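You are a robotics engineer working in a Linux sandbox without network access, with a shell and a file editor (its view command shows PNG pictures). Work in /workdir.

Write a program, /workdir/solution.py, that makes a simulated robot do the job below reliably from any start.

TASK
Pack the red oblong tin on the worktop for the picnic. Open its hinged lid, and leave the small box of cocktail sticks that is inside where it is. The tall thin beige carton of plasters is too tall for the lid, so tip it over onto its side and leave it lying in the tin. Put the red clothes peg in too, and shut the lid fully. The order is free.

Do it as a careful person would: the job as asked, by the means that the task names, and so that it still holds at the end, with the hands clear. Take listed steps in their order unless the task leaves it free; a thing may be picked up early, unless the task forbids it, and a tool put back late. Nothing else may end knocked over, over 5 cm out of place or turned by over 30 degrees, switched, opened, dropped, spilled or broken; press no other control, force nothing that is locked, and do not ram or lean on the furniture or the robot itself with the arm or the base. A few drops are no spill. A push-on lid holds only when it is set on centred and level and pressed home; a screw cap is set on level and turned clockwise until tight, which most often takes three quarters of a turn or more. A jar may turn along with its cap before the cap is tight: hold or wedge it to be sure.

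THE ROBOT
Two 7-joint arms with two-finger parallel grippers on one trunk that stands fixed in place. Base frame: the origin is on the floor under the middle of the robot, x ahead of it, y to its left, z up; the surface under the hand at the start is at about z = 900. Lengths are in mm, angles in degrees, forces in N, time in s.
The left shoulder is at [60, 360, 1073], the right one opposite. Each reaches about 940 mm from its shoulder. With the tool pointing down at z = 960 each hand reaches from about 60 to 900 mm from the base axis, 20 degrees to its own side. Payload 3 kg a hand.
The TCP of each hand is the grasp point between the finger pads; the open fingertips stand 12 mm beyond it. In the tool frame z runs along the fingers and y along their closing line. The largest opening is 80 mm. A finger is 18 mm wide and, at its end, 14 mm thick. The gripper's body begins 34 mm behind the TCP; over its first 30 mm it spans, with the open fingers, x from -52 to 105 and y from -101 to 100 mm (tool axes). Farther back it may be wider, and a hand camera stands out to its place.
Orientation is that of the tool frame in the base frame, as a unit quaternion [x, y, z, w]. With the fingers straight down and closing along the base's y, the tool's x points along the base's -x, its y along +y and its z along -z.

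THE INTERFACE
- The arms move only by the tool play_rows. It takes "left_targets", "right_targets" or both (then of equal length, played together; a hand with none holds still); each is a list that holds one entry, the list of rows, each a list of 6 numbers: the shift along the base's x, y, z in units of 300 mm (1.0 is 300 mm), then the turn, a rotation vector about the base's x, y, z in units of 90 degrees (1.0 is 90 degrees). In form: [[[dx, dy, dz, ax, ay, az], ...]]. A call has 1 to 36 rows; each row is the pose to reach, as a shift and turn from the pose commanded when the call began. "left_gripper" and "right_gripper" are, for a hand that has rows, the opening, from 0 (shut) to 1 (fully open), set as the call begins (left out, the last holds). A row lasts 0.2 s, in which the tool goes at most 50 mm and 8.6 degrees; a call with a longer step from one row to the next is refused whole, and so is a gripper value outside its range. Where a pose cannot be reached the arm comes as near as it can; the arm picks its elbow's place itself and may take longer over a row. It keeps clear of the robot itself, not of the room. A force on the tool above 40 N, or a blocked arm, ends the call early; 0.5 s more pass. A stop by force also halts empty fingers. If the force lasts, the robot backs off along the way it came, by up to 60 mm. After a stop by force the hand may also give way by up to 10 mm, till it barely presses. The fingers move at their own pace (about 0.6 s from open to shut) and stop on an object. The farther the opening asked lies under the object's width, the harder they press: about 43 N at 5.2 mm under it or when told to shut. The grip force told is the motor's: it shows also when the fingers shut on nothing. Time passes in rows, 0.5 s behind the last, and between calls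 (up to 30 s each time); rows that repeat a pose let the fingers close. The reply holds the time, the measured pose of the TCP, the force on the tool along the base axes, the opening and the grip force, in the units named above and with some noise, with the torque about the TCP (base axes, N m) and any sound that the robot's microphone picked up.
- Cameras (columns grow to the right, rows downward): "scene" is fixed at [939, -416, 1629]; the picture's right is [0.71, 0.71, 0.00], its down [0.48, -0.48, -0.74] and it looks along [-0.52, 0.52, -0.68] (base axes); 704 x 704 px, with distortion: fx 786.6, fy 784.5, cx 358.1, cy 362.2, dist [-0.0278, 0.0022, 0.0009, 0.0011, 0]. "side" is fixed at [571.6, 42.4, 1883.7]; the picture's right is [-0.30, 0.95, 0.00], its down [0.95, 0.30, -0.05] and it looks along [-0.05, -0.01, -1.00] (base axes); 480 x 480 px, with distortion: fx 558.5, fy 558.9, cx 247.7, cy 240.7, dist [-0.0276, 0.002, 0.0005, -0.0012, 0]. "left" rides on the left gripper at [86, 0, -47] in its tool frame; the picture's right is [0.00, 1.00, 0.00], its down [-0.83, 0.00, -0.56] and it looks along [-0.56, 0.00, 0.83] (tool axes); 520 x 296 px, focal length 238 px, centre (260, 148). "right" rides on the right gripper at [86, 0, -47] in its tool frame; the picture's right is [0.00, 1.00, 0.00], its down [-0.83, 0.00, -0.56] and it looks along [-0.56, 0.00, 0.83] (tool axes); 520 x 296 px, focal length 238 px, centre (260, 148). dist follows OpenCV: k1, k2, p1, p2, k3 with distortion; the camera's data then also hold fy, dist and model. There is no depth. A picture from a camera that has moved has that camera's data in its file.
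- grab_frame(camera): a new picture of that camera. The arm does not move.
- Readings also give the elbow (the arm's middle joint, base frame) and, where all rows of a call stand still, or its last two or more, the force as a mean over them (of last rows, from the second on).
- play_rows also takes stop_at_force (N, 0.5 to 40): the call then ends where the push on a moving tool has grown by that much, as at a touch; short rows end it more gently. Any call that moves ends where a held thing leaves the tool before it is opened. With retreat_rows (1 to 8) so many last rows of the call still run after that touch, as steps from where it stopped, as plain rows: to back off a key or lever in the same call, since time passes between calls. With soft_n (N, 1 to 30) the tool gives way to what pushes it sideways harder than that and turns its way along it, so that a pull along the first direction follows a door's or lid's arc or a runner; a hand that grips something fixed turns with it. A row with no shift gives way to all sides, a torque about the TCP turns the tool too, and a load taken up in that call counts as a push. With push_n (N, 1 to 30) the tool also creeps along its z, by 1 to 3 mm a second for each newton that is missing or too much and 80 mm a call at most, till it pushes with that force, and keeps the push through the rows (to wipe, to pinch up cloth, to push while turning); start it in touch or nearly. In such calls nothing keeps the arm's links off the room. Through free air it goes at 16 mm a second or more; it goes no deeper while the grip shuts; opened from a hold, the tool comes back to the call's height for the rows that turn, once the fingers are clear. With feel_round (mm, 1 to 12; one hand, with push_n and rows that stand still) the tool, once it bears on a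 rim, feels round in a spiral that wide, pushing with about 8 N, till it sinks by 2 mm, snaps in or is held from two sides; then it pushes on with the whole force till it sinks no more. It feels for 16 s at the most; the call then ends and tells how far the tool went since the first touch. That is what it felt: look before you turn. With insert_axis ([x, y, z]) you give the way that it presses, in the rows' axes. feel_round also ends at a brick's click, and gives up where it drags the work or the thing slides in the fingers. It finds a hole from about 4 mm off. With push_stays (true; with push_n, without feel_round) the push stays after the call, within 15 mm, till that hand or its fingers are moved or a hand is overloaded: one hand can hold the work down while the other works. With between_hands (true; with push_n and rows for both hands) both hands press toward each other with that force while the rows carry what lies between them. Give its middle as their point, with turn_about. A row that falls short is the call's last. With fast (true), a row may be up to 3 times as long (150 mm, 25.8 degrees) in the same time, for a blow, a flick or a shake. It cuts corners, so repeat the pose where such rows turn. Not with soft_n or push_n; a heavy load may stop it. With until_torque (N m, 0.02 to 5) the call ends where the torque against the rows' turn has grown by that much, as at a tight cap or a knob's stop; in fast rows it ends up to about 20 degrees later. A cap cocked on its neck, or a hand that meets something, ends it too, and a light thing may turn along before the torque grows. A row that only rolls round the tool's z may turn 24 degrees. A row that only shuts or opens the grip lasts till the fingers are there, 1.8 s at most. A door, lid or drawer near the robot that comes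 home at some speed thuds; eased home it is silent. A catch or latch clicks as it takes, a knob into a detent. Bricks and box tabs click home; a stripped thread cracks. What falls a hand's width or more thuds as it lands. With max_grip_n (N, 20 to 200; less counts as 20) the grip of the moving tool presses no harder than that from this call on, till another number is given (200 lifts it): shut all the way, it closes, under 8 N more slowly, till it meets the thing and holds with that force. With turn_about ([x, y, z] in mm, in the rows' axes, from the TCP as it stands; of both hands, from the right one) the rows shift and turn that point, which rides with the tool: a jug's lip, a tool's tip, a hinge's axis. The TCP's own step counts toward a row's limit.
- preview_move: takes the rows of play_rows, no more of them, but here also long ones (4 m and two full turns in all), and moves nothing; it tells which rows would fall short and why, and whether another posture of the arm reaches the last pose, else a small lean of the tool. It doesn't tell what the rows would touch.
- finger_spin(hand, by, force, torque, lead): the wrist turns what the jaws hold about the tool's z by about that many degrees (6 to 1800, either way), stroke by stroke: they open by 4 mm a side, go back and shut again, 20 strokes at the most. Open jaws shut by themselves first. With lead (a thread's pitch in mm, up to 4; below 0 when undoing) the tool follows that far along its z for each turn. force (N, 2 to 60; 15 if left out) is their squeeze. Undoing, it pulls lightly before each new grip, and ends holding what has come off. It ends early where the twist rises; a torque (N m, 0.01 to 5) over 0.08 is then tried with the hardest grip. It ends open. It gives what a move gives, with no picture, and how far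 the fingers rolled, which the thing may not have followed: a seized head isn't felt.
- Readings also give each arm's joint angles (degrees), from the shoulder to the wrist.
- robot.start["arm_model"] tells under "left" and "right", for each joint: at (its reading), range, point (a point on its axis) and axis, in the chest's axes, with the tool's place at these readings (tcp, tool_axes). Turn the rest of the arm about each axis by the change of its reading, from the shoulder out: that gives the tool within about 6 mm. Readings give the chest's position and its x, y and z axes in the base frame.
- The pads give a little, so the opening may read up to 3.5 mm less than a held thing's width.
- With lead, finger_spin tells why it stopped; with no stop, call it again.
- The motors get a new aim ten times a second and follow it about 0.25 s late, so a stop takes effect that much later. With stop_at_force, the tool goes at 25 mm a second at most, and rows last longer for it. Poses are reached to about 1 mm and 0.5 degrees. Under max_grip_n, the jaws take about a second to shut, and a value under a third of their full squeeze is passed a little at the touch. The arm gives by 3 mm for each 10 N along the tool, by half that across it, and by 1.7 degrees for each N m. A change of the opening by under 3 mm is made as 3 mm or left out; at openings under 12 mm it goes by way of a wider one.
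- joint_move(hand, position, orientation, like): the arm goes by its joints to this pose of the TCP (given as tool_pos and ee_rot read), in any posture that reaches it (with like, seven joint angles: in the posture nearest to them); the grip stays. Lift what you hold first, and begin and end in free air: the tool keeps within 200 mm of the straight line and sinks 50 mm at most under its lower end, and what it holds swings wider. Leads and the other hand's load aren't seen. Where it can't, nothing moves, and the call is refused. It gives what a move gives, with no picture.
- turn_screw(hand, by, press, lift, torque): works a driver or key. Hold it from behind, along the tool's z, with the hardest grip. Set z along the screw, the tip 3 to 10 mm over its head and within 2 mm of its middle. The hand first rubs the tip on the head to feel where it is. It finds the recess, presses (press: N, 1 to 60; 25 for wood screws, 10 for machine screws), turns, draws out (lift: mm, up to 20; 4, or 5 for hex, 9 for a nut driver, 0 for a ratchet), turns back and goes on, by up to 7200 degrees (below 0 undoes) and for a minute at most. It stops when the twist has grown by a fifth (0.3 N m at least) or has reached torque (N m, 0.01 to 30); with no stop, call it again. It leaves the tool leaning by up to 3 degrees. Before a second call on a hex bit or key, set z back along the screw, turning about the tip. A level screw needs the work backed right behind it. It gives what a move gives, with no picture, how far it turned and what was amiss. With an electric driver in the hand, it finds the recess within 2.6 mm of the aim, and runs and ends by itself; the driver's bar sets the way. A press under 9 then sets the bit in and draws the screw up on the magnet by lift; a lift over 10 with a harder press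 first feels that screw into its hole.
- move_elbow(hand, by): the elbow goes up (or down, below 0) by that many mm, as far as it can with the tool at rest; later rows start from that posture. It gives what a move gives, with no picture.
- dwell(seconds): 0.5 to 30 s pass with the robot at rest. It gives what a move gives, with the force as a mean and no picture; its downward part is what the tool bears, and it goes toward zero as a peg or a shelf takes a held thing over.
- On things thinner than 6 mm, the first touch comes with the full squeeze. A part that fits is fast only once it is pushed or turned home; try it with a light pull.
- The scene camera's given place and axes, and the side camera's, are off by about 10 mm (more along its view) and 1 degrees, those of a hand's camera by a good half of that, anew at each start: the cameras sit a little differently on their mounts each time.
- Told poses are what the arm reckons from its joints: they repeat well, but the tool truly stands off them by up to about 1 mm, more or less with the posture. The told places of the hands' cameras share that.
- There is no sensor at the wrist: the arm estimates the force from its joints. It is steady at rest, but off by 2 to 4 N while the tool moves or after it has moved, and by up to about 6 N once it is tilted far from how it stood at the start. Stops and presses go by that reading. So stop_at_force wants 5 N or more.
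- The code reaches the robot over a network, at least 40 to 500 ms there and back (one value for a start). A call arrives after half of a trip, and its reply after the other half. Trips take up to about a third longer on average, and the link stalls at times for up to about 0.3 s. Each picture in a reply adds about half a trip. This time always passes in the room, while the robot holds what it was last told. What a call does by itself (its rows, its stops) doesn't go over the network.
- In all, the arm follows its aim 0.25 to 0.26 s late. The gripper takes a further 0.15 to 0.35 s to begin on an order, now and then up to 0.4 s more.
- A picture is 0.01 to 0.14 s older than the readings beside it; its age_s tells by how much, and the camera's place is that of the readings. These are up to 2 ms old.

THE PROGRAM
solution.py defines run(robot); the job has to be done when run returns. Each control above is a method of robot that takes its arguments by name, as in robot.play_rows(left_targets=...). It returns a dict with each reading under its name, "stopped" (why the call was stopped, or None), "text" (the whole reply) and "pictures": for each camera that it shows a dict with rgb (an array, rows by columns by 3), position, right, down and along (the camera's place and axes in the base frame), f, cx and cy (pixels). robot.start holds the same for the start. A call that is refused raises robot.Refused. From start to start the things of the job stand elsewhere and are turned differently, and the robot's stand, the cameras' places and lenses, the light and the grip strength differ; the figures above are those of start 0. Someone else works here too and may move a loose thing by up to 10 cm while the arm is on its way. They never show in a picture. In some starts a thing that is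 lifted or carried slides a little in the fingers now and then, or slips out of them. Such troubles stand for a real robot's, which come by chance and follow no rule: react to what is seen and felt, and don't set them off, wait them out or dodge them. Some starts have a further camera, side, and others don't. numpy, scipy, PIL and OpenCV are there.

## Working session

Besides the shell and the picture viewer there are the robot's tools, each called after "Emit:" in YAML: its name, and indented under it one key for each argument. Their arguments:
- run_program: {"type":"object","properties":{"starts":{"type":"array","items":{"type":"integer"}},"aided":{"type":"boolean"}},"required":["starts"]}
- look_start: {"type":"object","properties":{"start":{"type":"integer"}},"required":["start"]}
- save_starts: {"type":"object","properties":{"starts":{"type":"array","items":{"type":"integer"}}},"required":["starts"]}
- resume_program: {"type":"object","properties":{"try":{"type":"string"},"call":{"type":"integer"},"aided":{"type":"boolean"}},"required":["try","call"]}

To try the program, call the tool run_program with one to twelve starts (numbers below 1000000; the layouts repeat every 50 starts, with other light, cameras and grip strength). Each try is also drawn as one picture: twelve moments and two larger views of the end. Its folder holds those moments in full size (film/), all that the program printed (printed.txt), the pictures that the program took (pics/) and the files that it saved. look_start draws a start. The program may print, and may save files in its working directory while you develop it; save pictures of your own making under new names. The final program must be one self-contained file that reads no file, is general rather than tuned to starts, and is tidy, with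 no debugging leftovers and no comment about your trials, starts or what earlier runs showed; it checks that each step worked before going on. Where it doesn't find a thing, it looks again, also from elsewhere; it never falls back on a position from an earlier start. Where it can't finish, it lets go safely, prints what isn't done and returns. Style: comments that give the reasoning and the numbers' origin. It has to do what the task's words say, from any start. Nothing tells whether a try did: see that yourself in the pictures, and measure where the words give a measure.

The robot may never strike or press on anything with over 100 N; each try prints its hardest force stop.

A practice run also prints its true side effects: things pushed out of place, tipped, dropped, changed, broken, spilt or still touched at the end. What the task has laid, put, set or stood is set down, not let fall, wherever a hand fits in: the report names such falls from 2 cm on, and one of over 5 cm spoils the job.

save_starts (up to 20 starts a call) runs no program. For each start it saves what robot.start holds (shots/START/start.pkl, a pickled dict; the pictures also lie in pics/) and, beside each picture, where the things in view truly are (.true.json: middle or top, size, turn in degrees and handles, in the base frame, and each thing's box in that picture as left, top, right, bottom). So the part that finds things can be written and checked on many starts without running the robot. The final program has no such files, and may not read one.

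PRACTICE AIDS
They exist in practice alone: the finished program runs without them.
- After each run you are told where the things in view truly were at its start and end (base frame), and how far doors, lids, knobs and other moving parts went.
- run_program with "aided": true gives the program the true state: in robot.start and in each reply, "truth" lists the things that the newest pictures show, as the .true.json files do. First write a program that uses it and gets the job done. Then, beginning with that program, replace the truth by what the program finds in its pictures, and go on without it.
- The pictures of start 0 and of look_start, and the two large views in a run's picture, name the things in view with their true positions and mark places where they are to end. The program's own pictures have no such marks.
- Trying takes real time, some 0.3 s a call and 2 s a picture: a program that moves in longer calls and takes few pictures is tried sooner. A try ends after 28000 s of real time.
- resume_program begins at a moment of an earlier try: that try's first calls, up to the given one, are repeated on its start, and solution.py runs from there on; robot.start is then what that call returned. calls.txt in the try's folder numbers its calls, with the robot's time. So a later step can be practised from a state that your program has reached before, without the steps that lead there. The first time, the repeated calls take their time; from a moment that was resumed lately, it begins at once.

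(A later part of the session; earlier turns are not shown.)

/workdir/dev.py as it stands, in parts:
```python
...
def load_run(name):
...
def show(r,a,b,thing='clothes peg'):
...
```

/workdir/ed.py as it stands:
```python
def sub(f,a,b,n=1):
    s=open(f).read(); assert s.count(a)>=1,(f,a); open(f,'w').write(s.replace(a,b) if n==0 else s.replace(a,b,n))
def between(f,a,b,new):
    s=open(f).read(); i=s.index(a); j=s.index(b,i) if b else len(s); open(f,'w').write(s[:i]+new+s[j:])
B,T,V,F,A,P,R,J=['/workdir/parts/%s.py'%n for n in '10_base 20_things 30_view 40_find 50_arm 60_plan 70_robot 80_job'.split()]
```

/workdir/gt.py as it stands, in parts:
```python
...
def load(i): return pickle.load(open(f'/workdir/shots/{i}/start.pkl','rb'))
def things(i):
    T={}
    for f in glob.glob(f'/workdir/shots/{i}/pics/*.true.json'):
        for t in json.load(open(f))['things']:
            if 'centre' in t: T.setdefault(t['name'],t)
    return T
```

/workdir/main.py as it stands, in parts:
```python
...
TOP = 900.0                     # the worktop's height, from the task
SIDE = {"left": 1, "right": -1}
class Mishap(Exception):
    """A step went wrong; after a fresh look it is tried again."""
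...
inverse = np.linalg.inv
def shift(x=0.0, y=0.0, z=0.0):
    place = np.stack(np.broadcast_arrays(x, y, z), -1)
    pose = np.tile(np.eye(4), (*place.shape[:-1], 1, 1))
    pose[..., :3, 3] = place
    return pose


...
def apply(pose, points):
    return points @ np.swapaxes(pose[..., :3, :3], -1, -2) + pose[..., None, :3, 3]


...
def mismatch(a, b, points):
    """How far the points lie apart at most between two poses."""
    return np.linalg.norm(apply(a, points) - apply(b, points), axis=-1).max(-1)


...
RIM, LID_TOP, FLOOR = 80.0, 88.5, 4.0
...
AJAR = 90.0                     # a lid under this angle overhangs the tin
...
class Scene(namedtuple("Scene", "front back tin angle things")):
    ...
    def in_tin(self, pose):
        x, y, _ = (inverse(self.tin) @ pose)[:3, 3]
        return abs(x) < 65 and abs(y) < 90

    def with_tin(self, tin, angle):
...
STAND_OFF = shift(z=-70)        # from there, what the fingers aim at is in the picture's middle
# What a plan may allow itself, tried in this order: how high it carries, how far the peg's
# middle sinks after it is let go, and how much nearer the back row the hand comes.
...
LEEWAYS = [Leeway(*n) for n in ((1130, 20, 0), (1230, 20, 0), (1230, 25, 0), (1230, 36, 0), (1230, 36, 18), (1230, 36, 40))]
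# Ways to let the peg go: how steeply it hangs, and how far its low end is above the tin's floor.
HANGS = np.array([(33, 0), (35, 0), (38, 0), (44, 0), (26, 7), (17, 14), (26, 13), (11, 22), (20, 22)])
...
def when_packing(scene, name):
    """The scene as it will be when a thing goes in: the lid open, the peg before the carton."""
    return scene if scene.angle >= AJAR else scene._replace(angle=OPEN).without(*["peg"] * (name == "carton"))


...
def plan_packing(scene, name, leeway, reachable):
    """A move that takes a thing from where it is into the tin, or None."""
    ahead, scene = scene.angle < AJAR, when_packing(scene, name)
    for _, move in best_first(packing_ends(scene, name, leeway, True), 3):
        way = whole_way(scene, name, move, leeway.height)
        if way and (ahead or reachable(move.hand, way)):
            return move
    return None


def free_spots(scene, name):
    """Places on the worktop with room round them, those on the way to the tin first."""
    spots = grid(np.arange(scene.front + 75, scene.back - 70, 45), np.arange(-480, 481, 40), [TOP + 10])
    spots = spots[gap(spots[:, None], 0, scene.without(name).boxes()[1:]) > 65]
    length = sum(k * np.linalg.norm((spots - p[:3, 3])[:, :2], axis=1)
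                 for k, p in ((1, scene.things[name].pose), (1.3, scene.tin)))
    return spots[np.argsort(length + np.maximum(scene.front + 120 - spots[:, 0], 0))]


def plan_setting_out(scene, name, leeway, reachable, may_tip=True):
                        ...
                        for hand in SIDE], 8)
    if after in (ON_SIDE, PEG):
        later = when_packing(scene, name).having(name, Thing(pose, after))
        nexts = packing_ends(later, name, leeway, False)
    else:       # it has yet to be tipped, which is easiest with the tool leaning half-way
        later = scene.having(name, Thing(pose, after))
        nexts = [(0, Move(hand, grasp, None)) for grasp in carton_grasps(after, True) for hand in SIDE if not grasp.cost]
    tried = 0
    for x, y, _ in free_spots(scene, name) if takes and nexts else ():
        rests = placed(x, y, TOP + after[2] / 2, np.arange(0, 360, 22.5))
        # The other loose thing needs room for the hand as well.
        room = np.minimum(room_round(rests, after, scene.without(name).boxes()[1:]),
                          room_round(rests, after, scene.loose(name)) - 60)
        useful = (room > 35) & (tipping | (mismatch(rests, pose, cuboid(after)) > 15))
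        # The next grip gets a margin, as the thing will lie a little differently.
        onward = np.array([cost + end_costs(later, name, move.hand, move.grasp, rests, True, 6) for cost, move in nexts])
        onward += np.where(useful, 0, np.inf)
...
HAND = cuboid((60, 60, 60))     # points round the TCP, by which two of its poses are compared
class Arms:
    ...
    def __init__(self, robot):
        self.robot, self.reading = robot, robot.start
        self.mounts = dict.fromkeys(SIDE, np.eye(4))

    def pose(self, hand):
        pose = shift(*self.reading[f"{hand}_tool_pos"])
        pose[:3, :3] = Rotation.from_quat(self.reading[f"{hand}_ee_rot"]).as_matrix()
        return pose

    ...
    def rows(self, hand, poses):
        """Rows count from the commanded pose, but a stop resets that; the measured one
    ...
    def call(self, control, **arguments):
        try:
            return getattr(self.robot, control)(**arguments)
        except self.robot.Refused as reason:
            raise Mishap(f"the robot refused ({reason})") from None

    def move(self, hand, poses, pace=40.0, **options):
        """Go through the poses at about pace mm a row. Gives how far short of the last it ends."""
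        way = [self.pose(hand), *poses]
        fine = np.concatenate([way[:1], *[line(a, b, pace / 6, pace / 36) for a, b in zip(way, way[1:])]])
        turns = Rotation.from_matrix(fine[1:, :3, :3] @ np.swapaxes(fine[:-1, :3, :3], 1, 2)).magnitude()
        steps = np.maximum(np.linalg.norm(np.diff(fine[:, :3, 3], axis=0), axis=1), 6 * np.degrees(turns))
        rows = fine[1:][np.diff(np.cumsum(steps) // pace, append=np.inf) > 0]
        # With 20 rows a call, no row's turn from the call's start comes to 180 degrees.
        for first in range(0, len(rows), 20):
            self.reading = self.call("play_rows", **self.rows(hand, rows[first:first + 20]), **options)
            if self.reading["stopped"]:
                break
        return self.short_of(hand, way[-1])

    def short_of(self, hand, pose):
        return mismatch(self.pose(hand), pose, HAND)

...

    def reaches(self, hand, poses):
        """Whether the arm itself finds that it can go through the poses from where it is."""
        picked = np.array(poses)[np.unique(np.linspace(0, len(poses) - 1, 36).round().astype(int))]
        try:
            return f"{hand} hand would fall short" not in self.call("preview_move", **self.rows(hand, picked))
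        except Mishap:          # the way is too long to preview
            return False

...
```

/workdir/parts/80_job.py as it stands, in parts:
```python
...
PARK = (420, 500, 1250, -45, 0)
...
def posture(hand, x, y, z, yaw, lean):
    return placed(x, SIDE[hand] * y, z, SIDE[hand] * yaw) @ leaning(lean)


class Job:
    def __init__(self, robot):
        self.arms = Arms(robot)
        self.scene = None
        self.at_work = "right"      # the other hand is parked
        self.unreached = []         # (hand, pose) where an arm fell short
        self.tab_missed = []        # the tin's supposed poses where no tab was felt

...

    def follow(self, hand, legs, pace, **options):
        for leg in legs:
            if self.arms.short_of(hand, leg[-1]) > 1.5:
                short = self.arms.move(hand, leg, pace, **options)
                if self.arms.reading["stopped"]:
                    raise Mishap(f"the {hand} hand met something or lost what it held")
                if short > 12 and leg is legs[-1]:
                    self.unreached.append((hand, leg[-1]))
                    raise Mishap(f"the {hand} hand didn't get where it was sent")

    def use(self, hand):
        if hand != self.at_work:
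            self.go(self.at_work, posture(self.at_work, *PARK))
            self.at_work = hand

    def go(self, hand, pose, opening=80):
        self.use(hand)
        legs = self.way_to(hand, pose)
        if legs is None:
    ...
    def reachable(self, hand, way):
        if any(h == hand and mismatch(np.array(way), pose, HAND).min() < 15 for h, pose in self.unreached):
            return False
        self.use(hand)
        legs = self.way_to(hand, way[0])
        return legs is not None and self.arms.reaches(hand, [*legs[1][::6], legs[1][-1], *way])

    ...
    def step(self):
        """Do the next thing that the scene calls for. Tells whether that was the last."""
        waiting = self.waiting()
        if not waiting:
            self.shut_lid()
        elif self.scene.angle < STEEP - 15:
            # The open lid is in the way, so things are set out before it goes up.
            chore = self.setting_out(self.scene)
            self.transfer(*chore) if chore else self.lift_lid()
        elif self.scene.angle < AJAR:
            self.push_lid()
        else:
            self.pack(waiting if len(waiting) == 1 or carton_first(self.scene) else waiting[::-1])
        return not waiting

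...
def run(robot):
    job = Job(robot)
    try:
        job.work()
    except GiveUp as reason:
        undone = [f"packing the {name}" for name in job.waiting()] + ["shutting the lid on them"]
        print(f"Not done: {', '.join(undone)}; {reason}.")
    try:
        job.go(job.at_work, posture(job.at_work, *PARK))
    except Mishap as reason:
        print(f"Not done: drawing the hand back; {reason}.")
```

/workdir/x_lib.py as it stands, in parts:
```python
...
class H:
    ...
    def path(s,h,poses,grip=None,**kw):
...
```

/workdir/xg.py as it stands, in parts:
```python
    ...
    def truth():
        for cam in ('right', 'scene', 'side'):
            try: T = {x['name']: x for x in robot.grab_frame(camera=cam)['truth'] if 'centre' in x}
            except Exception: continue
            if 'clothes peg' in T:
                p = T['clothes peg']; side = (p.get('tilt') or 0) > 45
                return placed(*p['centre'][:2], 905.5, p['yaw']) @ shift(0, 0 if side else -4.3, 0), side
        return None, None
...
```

```bash
cd /workdir; head -22 runs/019_start56/log.txt | cut -c1-200; grep -B4 "MISHAP" runs/019_start79/log.txt | cut -c1-200; python3 - <<'E'
from dev import *
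V,C=load_run('019_start56'); show('019_start56',V[8].call,V[11].call,'fabric plasters box')
E
```

```text
   36 v7 tin (706.3 175.5 900.0|95.9 p-0.0) 0.00 0.68
   36 v7 carton (669.7 381.2 955.0|43.8 p-0.0)h110 0.65
   36 v7 peg (707.3 -149.3 905.5|-157.1 p-0.0)h11 0.75
   36 v7 lettering [0.02 0.26]
   72 v7 move carton left (633.0 -320.0 935.0|106.1 p90.0) 5.00 (604.7 -291.7 955.0|135.0 p30.0)
   77 v8 carton (669.2 381.4 955.0|43.8 p-0.0)h110 0.74 (669.3 381.5 955.0|43.8 p-0.0)h110 0.74
   87 v9 width 24.40 25
   88 v10 width 24.40 25
   98 v10 call 36 STOP {'heard': 'thud'}
   99 v10 call 37  {'heard': 'thud, thud'}
  101 v10 MISHAP the left hand met something or lost what it held
  136 v18 tin (706.5 175.2 900.0|95.7 p-0.0) 0.00 0.64
  136 v18 carton (872.4 -322.0 912.5|91.8 p-0.0)h25 0.41
  183 v22 carton (865.2 -327.8 912.5|89.5 p-0.0)h25 0.38
  183 v22 MISHAP the carton isn't to be seen
  239 v30 tin (706.3 175.5 900.0|95.8 p-0.0) 0.00 0.67
  239 v30 carton (881.9 -334.5 912.5|106.5 p-0.0)h25 0.37
  286 v34 carton (875.6 -320.6 912.5|86.2 p-0.0)h25 0.39
  286 v34 MISHAP the carton isn't to be seen
  344 v42 tin (706.3 175.7 900.0|95.9 p-0.0) 0.00 0.68
  344 v42 carton (870.5 -277.8 912.5|93.1 p-0.0)h25 0.42
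  391 v46 carton (879.9 -276.7 912.5|89.8 p-0.0)h25 0.41
  229 v24 call 97  {'right hand out of reach, approached as far as the arm can': 'row 2 (row 2: joint 1 at its end (1 is at the shoulder); short by 4.0 mm and 1.0 degrees)'}
  233 v25 width 10.40 10
  240 v26 width 10.40 10
  242 v26 put short 0.64 None
  249 v26 MISHAP the robot refused (row 1 steps farther than a row can; nothing moved)
--
  367 v39 call 147  {'right hand out of reach, approached as far as the arm can': 'row 2 (row 2: joint 1 at its end (1 is at the shoulder); short by 4.0 mm and 1.0 degrees)'}
  372 v40 width 10.40 10
  378 v41 width 10.40 10
  380 v41 put short 0.73 None
  387 v41 MISHAP the robot refused (row 1 steps farther than a row can; nothing moved)
--
  483 v51 peg (586.9 -116.5 905.5|114.9 p-0.0)h11 0.58 (590.6 -123.7 905.5|115.2 p-0.0)h11 0.40
  493 v52 width 10.40 10
  495 v53 width 10.40 10
  495 v53 call 190 STOP {}
  499 v53 MISHAP the right hand met something or lost what it held
--
  640 v68 peg (596.8 -115.2 905.5|45.0 p-0.0)h11 0.76 (596.8 -115.2 905.5|45.0 p-0.0)h11 0.76
  649 v69 width 10.20 10
  651 v70 width 10.20 10
  651 v70 call 248 STOP {}
  656 v70 MISHAP the left hand met something or lost what it held
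019_start56
  26 look v8 [([670.0, 381.0, 955.0], 44.0, 0)]
  27 l 14 stop t 81.2 [652.6, 366.2, 996.5] F [-0.5, -0.5, 1.6] w 60.0  
  28 l 4 stop t 82.7 [655.1, 368.3, 995.3] F [0.6, 0.1, 2.4] w 60.0  
  29 l 8 max_ 0.0 t 86.7 [655.1, 368.3, 995.2] F [0.4, 0.1, 2.5] w 24.4  
  30 look v9 [([669.0, 382.0, 955.0], 44.0, 0)]
  31 l 4 stop t 88.5 [654.5, 367.6, 1014.5] F [-0.3, 1.2, 0.2] w 24.4  
  32 look v10 [([669.0, 381.0, 975.0], 44.0, 1)]
  33 l 5 t 90.9 [654.5, 367.1, 1115.1] F [0.7, -0.5, 2.7] w 24.4  
  34 l 20 t 95.5 [619.0, -97.9, 1114.9] F [1.1, 0.5, 0.0] w 24.4  
  35 l 8 t 97.9 [604.8, -291.3, 1114.9] F [-0.2, 0.7, 1.2] w 24.4  
  36 l 6 t 99.1 [605.1, -291.8, 1032.5] F [0.8, -1.2, 2.6] w 19.4 row 4 (left hand): the held thing left the tool;  thud
  37 l 8 max_ 0.0 t 101.3 [605.1, -291.6, 1032.6] F [0.1, 0.7, -0.2] w 0.0  thud, thud
  38 l 2 t 102.3 [604.7, -291.7, 1075.9] F [-0.1, -0.3, 1.9] w 0.0  
  39 l 16 1.0 t 106.3 [590.5, 160.4, 1199.3] F [1.5, 1.1, 0.9] w 79.8  
  40 look v11 [([46.0, -375.0, 35.0], -91.0, 90)]
```

View /workdir/runs/019_start56/film.png

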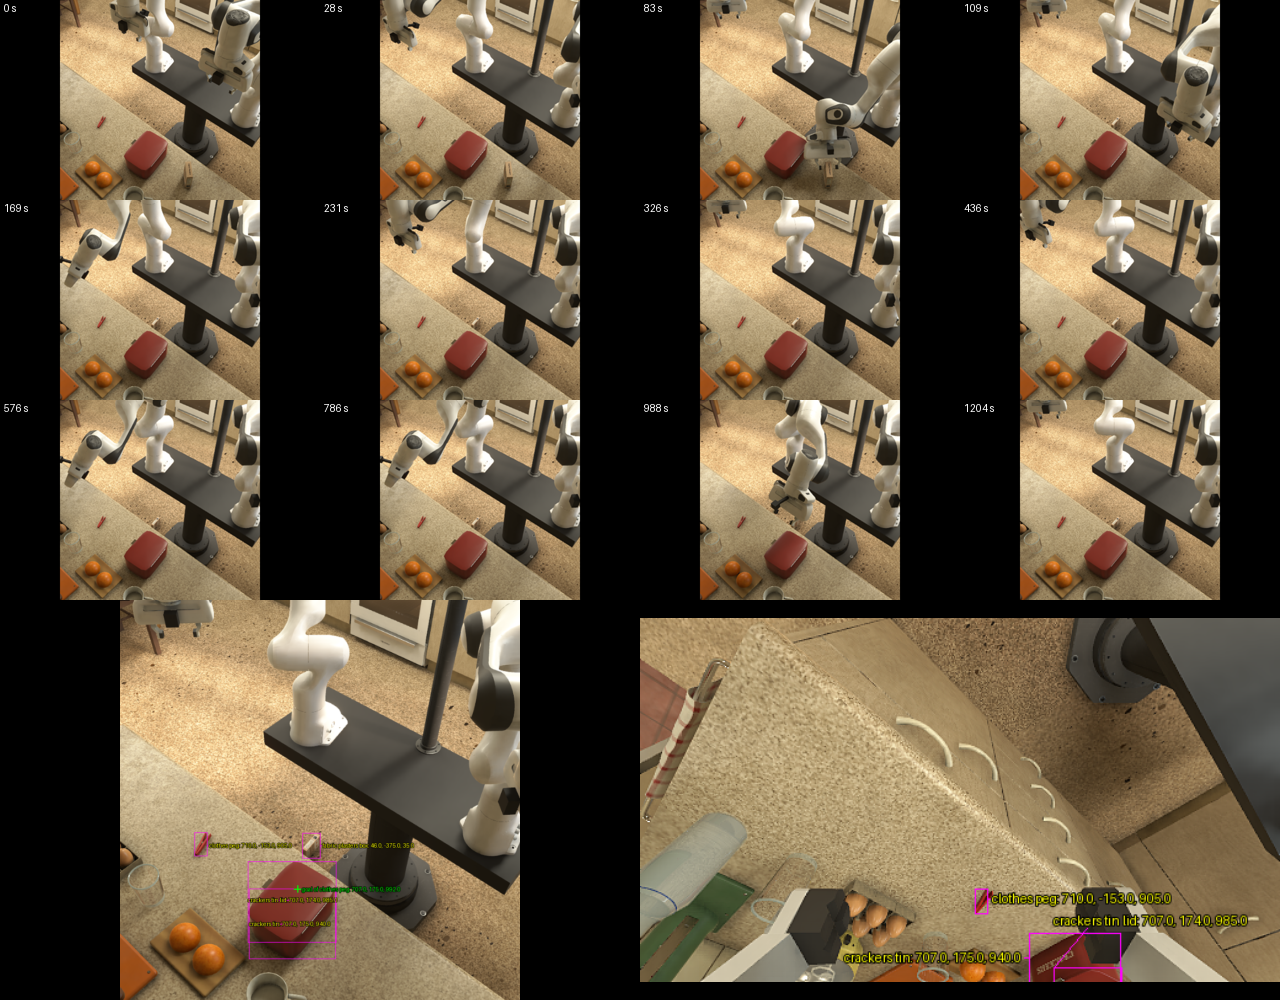

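```bash
cd /workdir; cat > t18.py <<'E'
# slips: where, how high, how far the thing travels; and all carries
from dev import *
tot=0
for r in sorted(glob.glob('runs/0[0-9]*')):
    r=r[5:]
    if not any(r.startswith(a) for a in sys.argv[1:]) or not os.path.exists(f'runs/{r}/log.pkl'): continue
    V,C=load_run(r); n=0; outs=[]
    for i,v in enumerate(V):
        if 'take' in v.where[-2:] and v.opening<72 and v.opening>5 and i and 'take' in V[i-1].where[-2:]:
            name='clothes peg' if v.opening<14 or v.opening>70.5 else 'fabric plasters box'
            if name not in v.truth: continue
            n+=1; h=v.hand; rel=apply(inverse(v.tool),np.array([v.truth[name]['centre']]))[0]
            t0=C[v.call-1][2]['time_s']; dist=0; last=v.tool[:3,3]
            for c in range(v.call,min(v.call+25,len(C))):
                nm,k,o=C[c]
                if nm!='play_rows' or h+'_targets' not in k: continue
                if k.get(h+'_gripper',0)>0: break
                p=np.array(o[h+'_tool_pos']); dist+=np.linalg.norm(p-last); last=p
                if 'left the tool' in (o['stopped'] or ''):
                    T=shift(*p); T[:3,:3]=Rotation.from_quat(o[h+'_ee_rot']).as_matrix(); at=apply(T,rel[None])[0]
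                    nx=[w for w in V[i:] if w.call>c+2 and name in w.truth]
                    end=np.array(nx[0].truth[name]['centre']) if nx else at*np.nan
                    outs.append('   #%d %s t%.1f d%.0f at %s edge %.0f moved %s = %.0f z%.0f'%(n,name[:7],o['time_s']-t0,dist,at.round(),at[0]-v.scene.front,(end-at)[:2].round(),np.hypot(*(end-at)[:2]),end[2])); break
    tot+=n
    if outs: print(r,n,'carries'); print('\n'.join(outs))
print(tot)
E
python3 t18.py 013 017 018 019
```

```text
Traceback (most recent call last):
  File "/workdir/t18.py", line 13, in <module>
    t0=C[v.call-1][2]['time_s']; dist=0; last=v.tool[:3,3]
       ~~~~~~~~~~~~~~^^^^^^^^^^
KeyError: 'time_s'
```

```bash
cd /workdir; python3 - <<'E'
from dev import *
V,C=load_run('019_start79'); show('019_start79',V[23].call,V[27].call)
for n in range(V[23].call,V[27].call): 
    o=C[n][2]
    if 'right_joint angles' in o: print(n+1,o['right_joint angles'],o['right_ee_rot'])
E
grep -B12 -m1 "MISHAP" runs/019_start79/log.txt | cut -c1-200;  grep -B5 "MISHAP" runs/019_start81/log.txt runs/019_start82/log.txt -h | cut -c1-200
```

```text
019_start79
  92 look v23 [([586.0, -119.0, 924.0], 114.0, 1)]
  93 r 5 t 223.0 [601.1, -142.3, 1039.2] F [1.2, 1.1, 0.3] w 10.4  
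  94 r 19 t 227.7 [614.7, 9.9, 1053.8] F [0.4, 0.5, -0.6] w 10.4  
  95 r 1 t 228.6 [614.5, 9.7, 1053.7] F [-0.5, 1.0, -0.9] w 10.4  
  96 look v24 [([623.0, 26.0, 1031.0], 50.0, 33)]
  97 r 20 stop t 230.5 [616.0, 8.4, 1053.6] F [-0.1, -0.2, -0.5] w 10.4  
  98 r 8 max_ 0.0 t 233.2 [616.0, 8.5, 1053.7] F [-0.3, 0.0, -0.4] w 10.4  
  99 look v25 [([624.0, 24.0, 1031.0], 49.0, 33)]
  100 r 19 t 238.3 [600.0, -142.2, 1030.2] F [0.9, 3.4, 1.0] w 10.4  
  101 r 4 t 239.8 [601.7, -142.9, 939.9] F [0.1, 2.1, 1.8] w 10.4  
  102 look v26 [([587.0, -121.0, 930.0], 114.0, 1)]
  103 r 6 stop t 242.2 [601.1, -142.8, 915.6] F [0.3, 1.1, 1.9] w 10.4  
  104 r 8 max_ 0.255 t 245.0 [601.2, -143.0, 914.8] F [0.8, 0.7, 2.6] w 20.5  
  105 r 14 stop t 248.6 [613.3, -170.8, 977.9] F [-0.6, 2.1, 0.2] w 20.5  
  106 r 3 t 250.0 [613.0, -170.9, 1075.4] F [0.5, 1.6, 0.4] w 20.5  
  107 r 20 1.0 t 254.7 [596.2, -162.3, 1169.1] F [0.7, 1.3, 0.0] w 80.0  
  108 r 7 1.0 t 256.9 [589.8, -160.3, 1200.4] F [0.0, 0.3, 0.0] w 80.0  
  109 look v27 [([586.0, -120.0, 905.0], 114.0, 0)]
93 [128.3, -29.7, -105.1, 112.3, -3.3, 60.7, -97.8] [0.848, -0.482, -0.18, -0.131]
94 [163.7, -62.8, -92.5, 79.7, -61.1, 98.6, 12.5] [-0.43, 0.901, -0.021, -0.051]
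95 [163.7, -64.7, -90.6, 79.3, -62.9, 100.2, 13.7] [-0.425, 0.903, -0.019, -0.054]
97 [164.0, -65.6, -89.8, 78.8, -64.2, 101.3, 14.6] [-0.418, 0.907, -0.024, -0.054]
98 [164.0, -65.6, -89.8, 78.8, -64.2, 101.2, 14.6] [-0.418, 0.907, -0.024, -0.054]
100 [126.0, -82.3, -79.5, 108.7, -57.0, 83.3, -63.4] [0.842, -0.489, -0.185, -0.133]
101 [124.6, -82.1, -90.1, 112.7, -60.3, 73.0, -60.5] [0.815, -0.534, -0.188, -0.124]
103 [124.8, -82.9, -92.5, 113.0, -61.8, 71.2, -61.4] [0.817, -0.53, -0.188, -0.124]
104 [124.8, -82.9, -92.5, 113.0, -61.8, 71.2, -61.4] [0.817, -0.53, -0.188, -0.124]
105 [122.7, -80.3, -86.3, 110.2, -56.6, 77.6, -63.4] [0.817, -0.53, -0.188, -0.124]
106 [124.2, -76.2, -77.6, 104.5, -50.6, 85.7, -67.2] [0.842, -0.491, -0.181, -0.132]
107 [120.6, -34.7, -83.5, 100.7, -28.6, 82.7, 52.7] [0.099, 0.994, 0.049, -0.025]
108 [118.7, -20.4, -86.1, 97.9, -20.1, 83.9, 89.8] [0.46, 0.888, 0.002, -0.002]
  197 v20 tin (618.6 44.3 900.0|-130.6 p-0.0) 101.00 0.71
  197 v20 inside sticks (666.5 2.8 916.5|49.4 p-0.0)h25 0.85 (0.3 63.4 16.5|-179.9 p-0.0)
  204 v20 move peg right (627.0 26.5 928.2|49.4 p33.0) 0 (614.6 12.0 952.1|-130.6 p-7.0)
  209 v21 peg (589.2 -116.0 905.5|113.7 p-0.0)h11 0.62 (589.2 -116.1 905.5|113.3 p-0.0)h11 0.62
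  219 v22 width 10.40 10
  221 v23 width 10.40 10
  229 v24 width 10.40 10
  229 v24 tin (618.6 44.8 900.0|-130.9 p-0.0) 95.60 0.51
  229 v24 call 97  {'right hand out of reach, approached as far as the arm can': 'row 2 (row 2: joint 1 at its end (1 is at the shoulder); short by 4.0 mm and 1.0 degrees)'}
  233 v25 width 10.40 10
  240 v26 width 10.40 10
  242 v26 put short 0.64 None
  249 v26 MISHAP the robot refused (row 1 steps farther than a row can; nothing moved)
  205 v20 tin (566.2 -144.0 900.0|-91.8 p-0.0) 101.00 0.62
  205 v20 inside sticks (629.5 -145.5 916.5|88.5 p-0.0)h25 0.88 (-0.5 63.3 16.5|-179.7 p-0.0)
  214 v20 move peg right (584.0 -152.6 928.2|88.2 p33.0) 0 (583.4 -171.6 952.1|-91.8 p-7.0)
  219 v21 peg (636.2 -278.8 905.5|111.7 p-0.0)h11 0.76 (636.2 -278.7 905.5|111.6 p-0.0)h11 0.76
  219 v21 call 93 STOP {}
  229 v21 MISHAP the fingers met something on their way to the peg
--
  100 v12 put short 0.89 None
  106 v13 carton (631.5 79.2 935.0|157.5 p-0.0)h70 0.82 (631.5 79.2 935.0|157.5 p-0.0)h70 0.82
  106 v13 move peg right (675.0 -280.0 905.5|67.5 p-0.0) 11.00 (666.6 -300.3 913.2|-112.5 p0.0)
  117 v14 peg (736.3 -303.3 905.5|-17.0 p-0.0)h11 0.73 (736.2 -303.2 905.5|-17.0 p-0.0)h11 0.73
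  126 v15 width 0.00 12
  133 v15 MISHAP the peg isn't in the fingers as it should be
```

```bash
cd /workdir; sed -i "s/t0=C\[v.call-1\]\[2\]\['time_s'\]/t0=C[v.call-2][2]['time_s']/" t18.py; python3 t18.py 013 017 018 019; python3 - <<'E'
from dev import *
V,C=load_run('019_start81'); show('019_start81',V[21].call-2,V[21].call+4); print(C[92][2]['text'][:600])
V,C=load_run('019_start82'); show('019_start82',V[14].call,V[15].call)
E
```

```text
013_start22 5 carries
   #5 clothes t5.0 d95 at [ 546.  -56. 1001.] edge 40 moved [-361. -104.] = 375 z5
013_start38 7 carries
   #4 fabric  t5.0 d94 at [ 683.  201. 1029.] edge 121 moved [-43.  23.] = 49 z912
013_start5 2 carries
   #2 clothes t5.6 d291 at [ 575.  -61. 1064.] edge 59 moved [-427.  198.] = 471 z51
013_start6 8 carries
   #3 clothes t4.9 d148 at [ 721.   47. 1049.] edge 159 moved [63.  5.] = 63 z905
   #5 clothes t7.6 d152 at [ 701.  -16. 1022.] edge 139 moved [-36.  -9.] = 38 z905
017_start22 9 carries
   #5 fabric  t5.0 d98 at [ 582.  200. 1033.] edge 76 moved [36. 37.] = 52 z912
017_start6 6 carries
   #2 clothes t4.1 d65 at [ 677. -145.  925.] edge 121 moved [ 3. -8.] = 9 z902
   #5 fabric  t5.7 d270 at [ 646. -146. 1029.] edge 90 moved [  5. -59.] = 59 z935
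018_start64 4 carries
   #2 clothes t1.8 d20 at [ 695. -216.  925.] edge 131 moved [-1. -3.] = 3 z905
018_start67 10 carries
   #4 clothes t3.4 d95 at [ 683. -364. 1001.] edge 119 moved [86. 13.] = 87 z905
   #6 clothes t6.1 d205 at [ 670. -260. 1006.] edge 106 moved [  6. -42.] = 43 z905
018_start78 4 carries
   #2 clothes t8.9 d87 at [ 675. -189.  926.] edge 159 moved [ 5. -9.] = 11 z905
019_start52 9 carries
   #1 fabric  t5.2 d98 at [ 653.  371. 1054.] edge 139 moved [-16. -43.] = 46 z955
   #6 fabric  t7.6 d234 at [ 617. -211. 1059.] edge 103 moved [-21.  18.] = 28 z912
019_start56 1 carries
   #1 fabric  t12.4 d862 at [ 634. -320. 1013.] edge 76 moved [-588.  -55.] = 591 z35
019_start67 10 carries
   #1 fabric  t3.7 d100 at [ 640.  270. 1055.] edge 76 moved [-10.  74.] = 75 z912
   #5 clothes t4.1 d149 at [ 681. -366. 1055.] edge 117 moved [37. 71.] = 80 z911
   #6 clothes t9.5 d111 at [ 727. -347.  963.] edge 163 moved [3. 0.] = 3 z911
   #9 fabric  t4.0 d125 at [ 726. -200. 1060.] edge 162 moved [-7. -4.] = 8 z935
019_start79 9 carries
   #5 clothes t4.3 d124 at [ 583. -120. 1029.] edge 67 moved [-54.  78.] = 95 z905
   #7 clothes t4.4 d125 at [ 600. -115. 1031.] edge 84 moved [-52.   0.] = 52 z905
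190
019_start81
  90 r 12 0.45 t 217.8 [659.6, -334.7, 1074.6] F [-1.4, 0.8, 2.4] w 36.0  
  91 r 3 0.45 t 219.3 [659.7, -335.0, 978.3] F [0.5, 0.3, -0.8] w 36.0  
  92 look v21 [([632.0, -282.0, 905.0], 112.0, 0)]
  93 r 14 stop t 223.2 [648.8, -309.5, 925.5] F [-1.1, -0.3, 1.6] w 36.0 row 14 (right hand): the force on the tool change 
  94 r 8 max_ 0.45 t 225.5 [648.0, -310.1, 925.5] F [-1.1, 0.0, 0.1] w 36.0  
  95 r 15 stop t 229.2 [659.4, -338.9, 987.8] F [1.1, 0.3, 0.6] w 36.0  
  96 r 3 t 230.6 [659.5, -338.7, 1075.8] F [0.5, -0.7, -1.3] w 36.0  
time_s: 223.2
left_tool_pos: [419.8, 499.6, 1250.0]
left_ee_rot: [0.384, 0.923, 0.0, -0.001]
left_contact_force: [-0.4, -2.3, -0.7]
left_wrist_torque: [-0.05, 0.07, 0.09]
left_width: 79.9
left_grip_force: 0.0
left_joint angles: [-5.4, -31.1, -11.5, 122.2, -6.0, 88.5, -60.3]
left_elbow: [-34.8, 368.2, 1384.9]
right_tool_pos: [648.8, -309.5, 925.5]
right_ee_rot: [0.808, -0.544, -0.186, -0.128]
right_contact_force: [-1.1, -0.3, 1.6]
right_wrist_torque: [0.08, -0.33, 0.23]
right_width: 36.0
right_grip_force: 0.0
right_joint angles: [-25.4, 25.3, 26.3, 109.7, 15.5, 58.4, -121.9]
right_elbow: [258.0
019_start82
  48 look v14 [([736.0, -298.0, 905.0], -17.0, 0)]
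  49 r 14 stop t 121.0 [715.3, -296.9, 916.6] F [0.8, 1.5, 1.1] w 40.5  
  50 r 4 stop t 122.5 [715.3, -296.9, 913.2] F [1.4, 1.8, 1.7] w 40.5  
  51 r 8 max_ 0.0 t 126.3 [715.3, -296.9, 913.4] F [1.4, 1.6, 1.8] w 0.0  
  52 look v15 [([649.0, -259.0, 905.0], -3.0, 0)]
```

```bash
cd /workdir; cat > t19.py <<'E'
from dev import *
S=pickle.load(open(glob.glob('shots/*/start.pkl')[0],'rb'))
for h in SIDE: print(h,[j['range'] for j in S['arm_model'][h]['joints']] if 'joints' in S['arm_model'][h] else S['arm_model'][h])
for r in sorted(glob.glob('runs/0[0-9]*')):
    r=r[5:]
    if not any(r.startswith(a) for a in sys.argv[1:]) or not os.path.exists(f'runs/{r}/log.pkl'): continue
    C=pickle.load(open(f'runs/{r}/log.pkl','rb'))['calls']; out=''
    for h in SIDE:
        q=np.array([o[h+'_joint angles'] for n,k,o in C if h+'_joint angles' in o])
        out+=' %s q1 %4.0f..%4.0f q3 %4.0f..%4.0f q5 %4.0f..%4.0f'%(h[0],q[:,0].min(),q[:,0].max(),q[:,2].min(),q[:,2].max(),q[:,4].min(),q[:,4].max())
    print(r[:3],r[9:].ljust(3),out,'short',sum(any('out of reach' in a for a in o) for n,k,o in C),'prev',sum(n=='preview_move' and any('fall short' in a for a in o) for n,k,o in C))
E
python3 t19.py 017 018 019 | cut -c1-400
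```

```text
left {'at': [19.58, -14.14, 7.17, 95.45, 1.77, 98.56, 26.8], 'range': [[-164.0, 164.0], [-99.0, 99.0], [-164.0, 164.0], [6.0, 174.0], [-164.0, 164.0], [-33.0, 179.0], [-209.0, 119.0]], 'point': [[60.0, 360.0, 0.0], [60.0, 360.0, 0.0], [-12.7, 385.9, 306.4], [58.6, 349.6, 326.4], [385.4, 181.7, 465.3], [385.4, 181.7, 465.3], [464.0, 142.0, 358.3]], 'axis': [[0.0, 0.0, -1.0], [0.3351, 0.9422, 0.0], 
right {'at': [-0.14, -8.37, -0.74, 101.53, -0.08, 86.87, -0.81], 'range': [[-164.0, 164.0], [-99.0, 99.0], [-164.0, 164.0], [6.0, 174.0], [-164.0, 164.0], [-33.0, 179.0], [-209.0, 119.0]], 'point': [[60.0, -360.0, 0.0], [60.0, -360.0, 0.0], [14.0, -359.9, 312.6], [95.6, -361.1, 324.6], [483.6, -367.2, 385.8], [483.6, -367.2, 385.8], [571.5, -368.5, 278.8]], 'axis': [[0.0, 0.0, 1.0], [0.0025, 1.0, 
017 1    l q1  -19..  41 q3  -32..  22 q5  -45.. 126 r q1   -1..  31 q3  -22..  17 q5  -15..  45 short 0 prev 0
017 10   l q1 -113..  30 q3   -1.. 109 q5  -66..  56 r q1   -4..  63 q3  -35..  18 q5  -85..  46 short 0 prev 0
017 16   l q1  -13..  19 q3  -10..   6 q5  -13..   0 r q1   -3..  32 q3  -21..  18 q5 -140..  39 short 0 prev 0
017 2    l q1  -22..  50 q3   -6..  34 q5  -48..  45 r q1  -23..  19 q3  -18..  43 q5  -48..  12 short 0 prev 0
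017 22   l q1  -21..  58 q3  -41..  16 q5  -40.. 136 r q1  -37..  41 q3  -32..  48 q5  -23..  56 short 0 prev 0
017 30   l q1  -71..  17 q3  -10..  58 q5  -48.. 124 r q1   -4..  48 q3  -24..  22 q5  -38..  35 short 0 prev 0
017 37   l q1 -135..  20 q3   -7.. 107 q5  -55..  81 r q1 -111..  14 q3  -17.. 135 q5  -65..  11 short 0 prev 0
017 38   l q1 -131..  17 q3    0.. 114 q5  -57..  78 r q1  -44..   8 q3  -17..  59 q5  -58..  18 short 0 prev 0
017 5    l q1 -136..   9 q3    1.. 139 q5  -29.. 124 r q1  -12..  44 q3  -26..   8 q5  -34..  21 short 0 prev 0
017 6    l q1 -114..  23 q3   -1.. 135 q5 -100..  26 r q1  -53..  35 q3  -23..  49 q5  -40..  13 short 0 prev 0
018 62   l q1  -64..  13 q3   -4..  63 q5  -55..  79 r q1  -22..  42 q3  -19..  17 q5  -38..  17 short 0 prev 0
018 64   l q1  -42..  21 q3   -4..  44 q5  -44..  53 r q1  -63..  10 q3  -19..  66 q5  -56..  32 short 0 prev 0
018 65   l q1  -13..  30 q3  -10..  19 q5  -36..   5 r q1  -44..  45 q3  -20..  48 q5  -48..  76 short 0 prev 0
018 67   l q1  -76..  30 q3  -10..  89 q5  -60..  16 r q1  -48..  46 q3  -21..  60 q5  -62..  67 short 0 prev 0
018 68   l q1  -20..  34 q3  -19..  14 q5  -40.. 159 r q1   11..  89 q3  -62..  11 q5  -36..  54 short 0 prev 0
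018 70   l q1  -25..  44 q3  -27..  27 q5  -66..  31 r q1   -8..  41 q3  -30..  26 q5  -38..  53 short 0 prev 0
018 71   l q1  -14..  44 q3  -25..  11 q5  -40..  31 r q1    3..  68 q3  -45..  16 q5  -90..  11 short 0 prev 0
018 74   l q1  -31..  69 q3  -39..  28 q5  -26..  84 r q1  -15..  26 q3  -24..  33 q5  -46..  -0 short 0 prev 0
018 75   l q1 -123..  10 q3   -1.. 122 q5  -33.. 116 r q1  -13..  48 q3  -25..   9 q5  -31..  34 short 0 prev 0
018 76   l q1 -140..  14 q3   -2.. 138 q5  -55.. 122 r q1  -19..  21 q3  -23..  27 q5  -18..  16 short 0 prev 0
018 77   l q1  -46..  33 q3   -7..  46 q5  -72..  35 r q1   -5..  39 q3  -29..  21 q5  -45..   3 short 0 prev 0
018 78   l q1  -23.. 129 q3 -101..  19 q5  -57.. 125 r q1  -50..   8 q3  -18..  59 q5  -68..  12 short 0 prev 0
019 127  l q1  -18..  39 q3  -27..  14 q5  -54..  39 r q1  -19..  31 q3  -28..  35 q5  -51..  20 short 0 prev 0
019 52   l q1  -99..  18 q3   -6.. 117 q5  -77..  66 r q1  -89..  24 q3  -22.. 108 q5  -54..  90 short 0 prev 0
019 56   l q1  -62..  24 q3    1..  65 q5 -101..  17 r q1 -139..  18 q3  -27.. 142 q5  -72..  15 short 0 prev 0
019 67   l q1 -138..  12 q3   -1.. 140 q5  -60..  49 r q1 -141..  46 q3  -21.. 140 q5  -73.. 116 short 0 prev 0
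019 69   l q1  -16..  24 q3   -7..  18 q5  -12.. 119 r q1  -26..  25 q3  -17..  50 q5  -49..  35 short 0 prev 0
019 79   l q1 -138..  12 q3    0.. 140 q5  -64..  63 r q1    0.. 164 q3 -119..  19 q5  -88..  60 short 4 prev 0
019 81   l q1  -17..  39 q3  -12..  36 q5  -52.. 134 r q1 -128..  10 q3  -20.. 135 q5  -39..  45 short 0 prev 0
019 82   l q1  -46..  20 q3   -6..  54 q5  -30..   9 r q1   -6..  50 q3  -23..  33 q5  -78..  39 short 0 prev 0
019 83   l q1  -21..  36 q3  -13..  30 q5  -43.. 141 r q1  -24..   9 q3  -18..  63 q5  -45..  21 short 0 prev 0
019 84   l q1  -35..  24 q3  -12..  38 q5  -86..  24 r q1  -47..  27 q3  -16..  33 q5  -24..  23 short 0 prev 0
019 85   l q1  -16..  14 q3  -14..  11 q5  -12..  95 r q1  -28..  24 q3  -20..  33 q5  -26..  28 short 0 prev 0
019 86   l q1  -48..  22 q3   -2..  62 q5  -58..  17 r q1  -17..  29 q3  -24..  35 q5  -26..   5 short 0 prev 0
```

```bash
cd /workdir; python3 - <<'E'
from dev import *
for r,h in (('019_start79','right'),('019_start79','left'),('018_start78','left'),('019_start81','right')):
    V,C=load_run(r); print(r,h); out=''
    for i,v in enumerate(V[:34]):
        o=[o for n,k,o in C[:v.call] if h+'_joint angles' in o][-1:]
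        if v.hand==h and o: q=o[0][h+'_joint angles']; out+=' %s:%.0f/%.0f/%.0f'%([w for w in v.where if w not in('look','look_at')][-1][:6],*q[:3])
    print(out)
E
```

```text
019_start79 right
 survey:10/4/15 survey:0/-11/-2 survey:12/9/7 survey:9/-6/5 take:33/24/19 take:36/31/16 put:36/30/16 put:65/50/-11 transf:71/44/-10 take:132/-34/-113 take:138/-38/-118 put:137/-37/-116 put:164/-65/-91 put:164/-66/-90 put:125/-82/-90 survey:119/-20/-86 survey:87/-50/-64 survey:130/-53/-77 survey:111/-70/-66
019_start79 left
 survey:7/4/18 survey:-3/-11/0 survey:9/9/10 survey:7/-6/7 take:11/39/40 take:12/44/38 put:12/42/39 put:6/53/54 transf:5/50/56 approa:-29/47/81 approa:-28/43/83 look_i:-30/26/81 survey:-108/-1/129 survey:-118/24/122 survey:-51/21/78
018_start78 left
 survey:6/4/19 survey:-4/-11/2 survey:8/9/11 survey:6/-6/8 take:23/-15/-22 take:24/-1/-21 put:24/-3/-20 put:25/39/-27 transf:19/45/-25 take:39/43/-2 take:40/49/-0 put:40/48/-0 survey:65/0/-44 survey:62/-24/-58 survey:129/-22/-101 survey:96/-37/-72 approa:57/9/-30 approa:56/9/-30 look_i:55/4/-39 take:61/12/-51 take:56/19/-46
019_start81 right
 survey:9/4/16 survey:-2/-11/-1 survey:10/9/8 survey:8/-6/6 take:-23/6/14 take:-22/13/13 put:-22/11/14 put:-24/18/33 transf:-25/14/34 take:-27/23/26 survey:-7/1/28 survey:-15/-11/8 survey:-1/7/17 survey:-2/-8/12 take:-40/16/41 take:-32/27/36 put:-32/25/36
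```

```bash
cd /workdir; cp -r parts my/parts_019; python3 - <<'E'
from ed import *
# robot
sub(R,'''        self.mounts = dict.fromkeys(SIDE, np.eye(4))
''','''        self.mounts = dict.fromkeys(SIDE, np.eye(4))
        self.unreached = []         # (hand, pose) where an arm fell short
''')
sub(R,'''        for first in range(0, len(rows), 20):
            self.reading = self.call("play_rows", **self.rows(hand, rows[first:first + 20]), **options)
            if self.reading["stopped"]:
                break
''','''        for part in np.split(rows, range(20, len(rows), 20)):
            self.reading = self.call("play_rows", **self.rows(hand, part), **options)
            if self.reading["stopped"]:
                break
            if self.short_of(hand, part[-1]) > 15:
                self.unreached.append((hand, way[-1]))
                raise Mishap(f"the {hand} hand didn't get where it was sent")
''')
sub(R,'''    def reaches(self''','''    def wound(self, hand):
        """The arm picks its own posture. Move by move the elbow leans over, and the
        first and third joints wind against each other toward their stops."""
        first, _, third = self.reading[f"{hand}_joint angles"][:3]
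        return abs(first - third) > 70

    def unwind(self, hand):
        """Back to the posture with the elbow up. This needs free air all round the hand."""
        self.reading = self.call("joint_move", hand=hand, position=self.reading[f"{hand}_tool_pos"],
                                 orientation=self.reading[f"{hand}_ee_rot"],
                                 like=[0, -30, 0, 120, 0, 90, self.reading[f"{hand}_joint angles"][6]])

    def reaches(self''')
sub(R,'''        picked = np.array(poses)''','''        if any(h == hand and mismatch(np.array(poses), pose, HAND).min() < 15 for h, pose in self.unreached):
            return False
        picked = np.array(poses)''')
# job
sub(J,'''        self.unreached = []         # (hand, pose) where an arm fell short
''','')
between(J,'    def follow(','    def go(','''    def follow(self, hand, legs, pace, **options):
        for leg in legs:
            if self.arms.short_of(hand, leg[-1]) > 1.5:
                self.arms.move(hand, leg, pace, **options)
                if self.arms.reading["stopped"]:
                    raise Mishap(f"the {hand} hand met something or lost what it held")

    def park(self):
        self.go(self.at_work, posture(self.at_work, *PARK))
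        if self.arms.wound(self.at_work):
            self.arms.unwind(self.at_work)

    def use(self, hand):
        if hand != self.at_work:
            self.park()
            self.at_work = hand

''')
sub(J,'''        if any(h == hand and mismatch(np.array(way), pose, HAND).min() < 15 for h, pose in self.unreached):
            return False
''','')
sub(J,'''        waiting = self.waiting()
        if not waiting:''','''        if self.arms.wound(self.at_work):
            self.park()
        waiting = self.waiting()
        if not waiting:''')
sub(J,'job.go(job.at_work, posture(job.at_work, *PARK))','job.park()')
# edge
between(P,'# What a plan may allow itself','# Ways to let','''# What a plan may allow itself, tried in this order: how near the front edge it puts a thing (one
# that slips from rim height bounces up to 100 mm), how high it carries, how far the peg's middle
# sinks after it is let go, and how much nearer the back row the hand comes.
Leeway = namedtuple("Leeway", "edge height fall deeper")
LEEWAYS = [Leeway(*n) for n in ((105, 1130, 20, 0), (75, 1130, 20, 0), (75, 1230, 20, 0), (75, 1230, 25, 0),
                                (75, 1230, 36, 0), (75, 1230, 36, 18), (45, 1230, 36, 40))]
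''')
sub(P,'''def free_spots(scene, name):''','''def free_spots(scene, name, edge):''')
sub(P,'np.arange(scene.front + 75, scene.back - 70, 45)','np.arange(scene.front + edge, scene.back - 70, 45)')
sub(P,'free_spots(scene, name) if','free_spots(scene, name, leeway.edge) if')
sub(P,'''    ahead, scene = scene.angle < AJAR, when_packing(scene, name)
''','''    if scene.things[name].pose[0, 3] < scene.front + leeway.edge - 15 or scene.on_lid(name):
        return None
    ahead, scene = scene.angle < AJAR, when_packing(scene, name)
''')
# on the lid
sub(P,'''        x, y, _ = (inverse(self.tin) @ pose)[:3, 3]
        return abs(x) < 65 and abs(y) < 90
''','''        return (abs(inverse(self.tin) @ pose)[:3, 3] < (65, 90, RIM)).all()

    def on_lid(self, name):
        return self.things[name].pose[2, 3] > TOP + LID_TOP
''')
E
sed -n '/def find_outside/,/def look_inside/p' parts/80_job.py; grep -n "LEEWAYS" parts/*.py t*.py
```

```text
    def find_outside(self, name, views, area):
        """Where the views don't show the thing, look straight down at more places."""
        middle = (self.scene.front + self.scene.back) / 2
        for more in ([], grid([middle], (-380, -130, 130, 380), [TOP])):
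            views = views + [view for place in more for view in self.look_at(place)]
            thing, quality = find_thing(views, LAYERS[name], SIZES[name], TOP, area, self.scene.tin_solids(), 10)
            note(name, thing, quality)
            if quality > FAIR:
                self.scene = self.scene.having(name, thing)
                return
        raise Mishap(f"the {name} isn't to be seen")

    def look_inside(self):
parts/60_plan.py:60:LEEWAYS = [Leeway(*n) for n in ((105, 1130, 20, 0), (75, 1130, 20, 0), (75, 1230, 20, 0), (75, 1230, 25, 0),
parts/60_plan.py:278:    for leeway, planner in [*itertools.product(LEEWAYS, (plan_packing, plan_setting_out)),
parts/60_plan.py:279:                            *itertools.product(LEEWAYS, [plan_shifting])]:
parts/60_plan.py:340:    for deeper, hand, (lean, flip) in itertools.product({leeway.deeper for leeway in LEEWAYS}, SIDE,
parts/80_job.py:189:        for leeway in LEEWAYS:
t5.py:8:    for k,(hi,_,dp) in [(0,LEEWAYS[0]),(1,LEEWAYS[1]),(2,LEEWAYS[-2]),(3,LEEWAYS[-1])]:
t7.py:14:for dp,hi in LEEWAYS[1:]:
```

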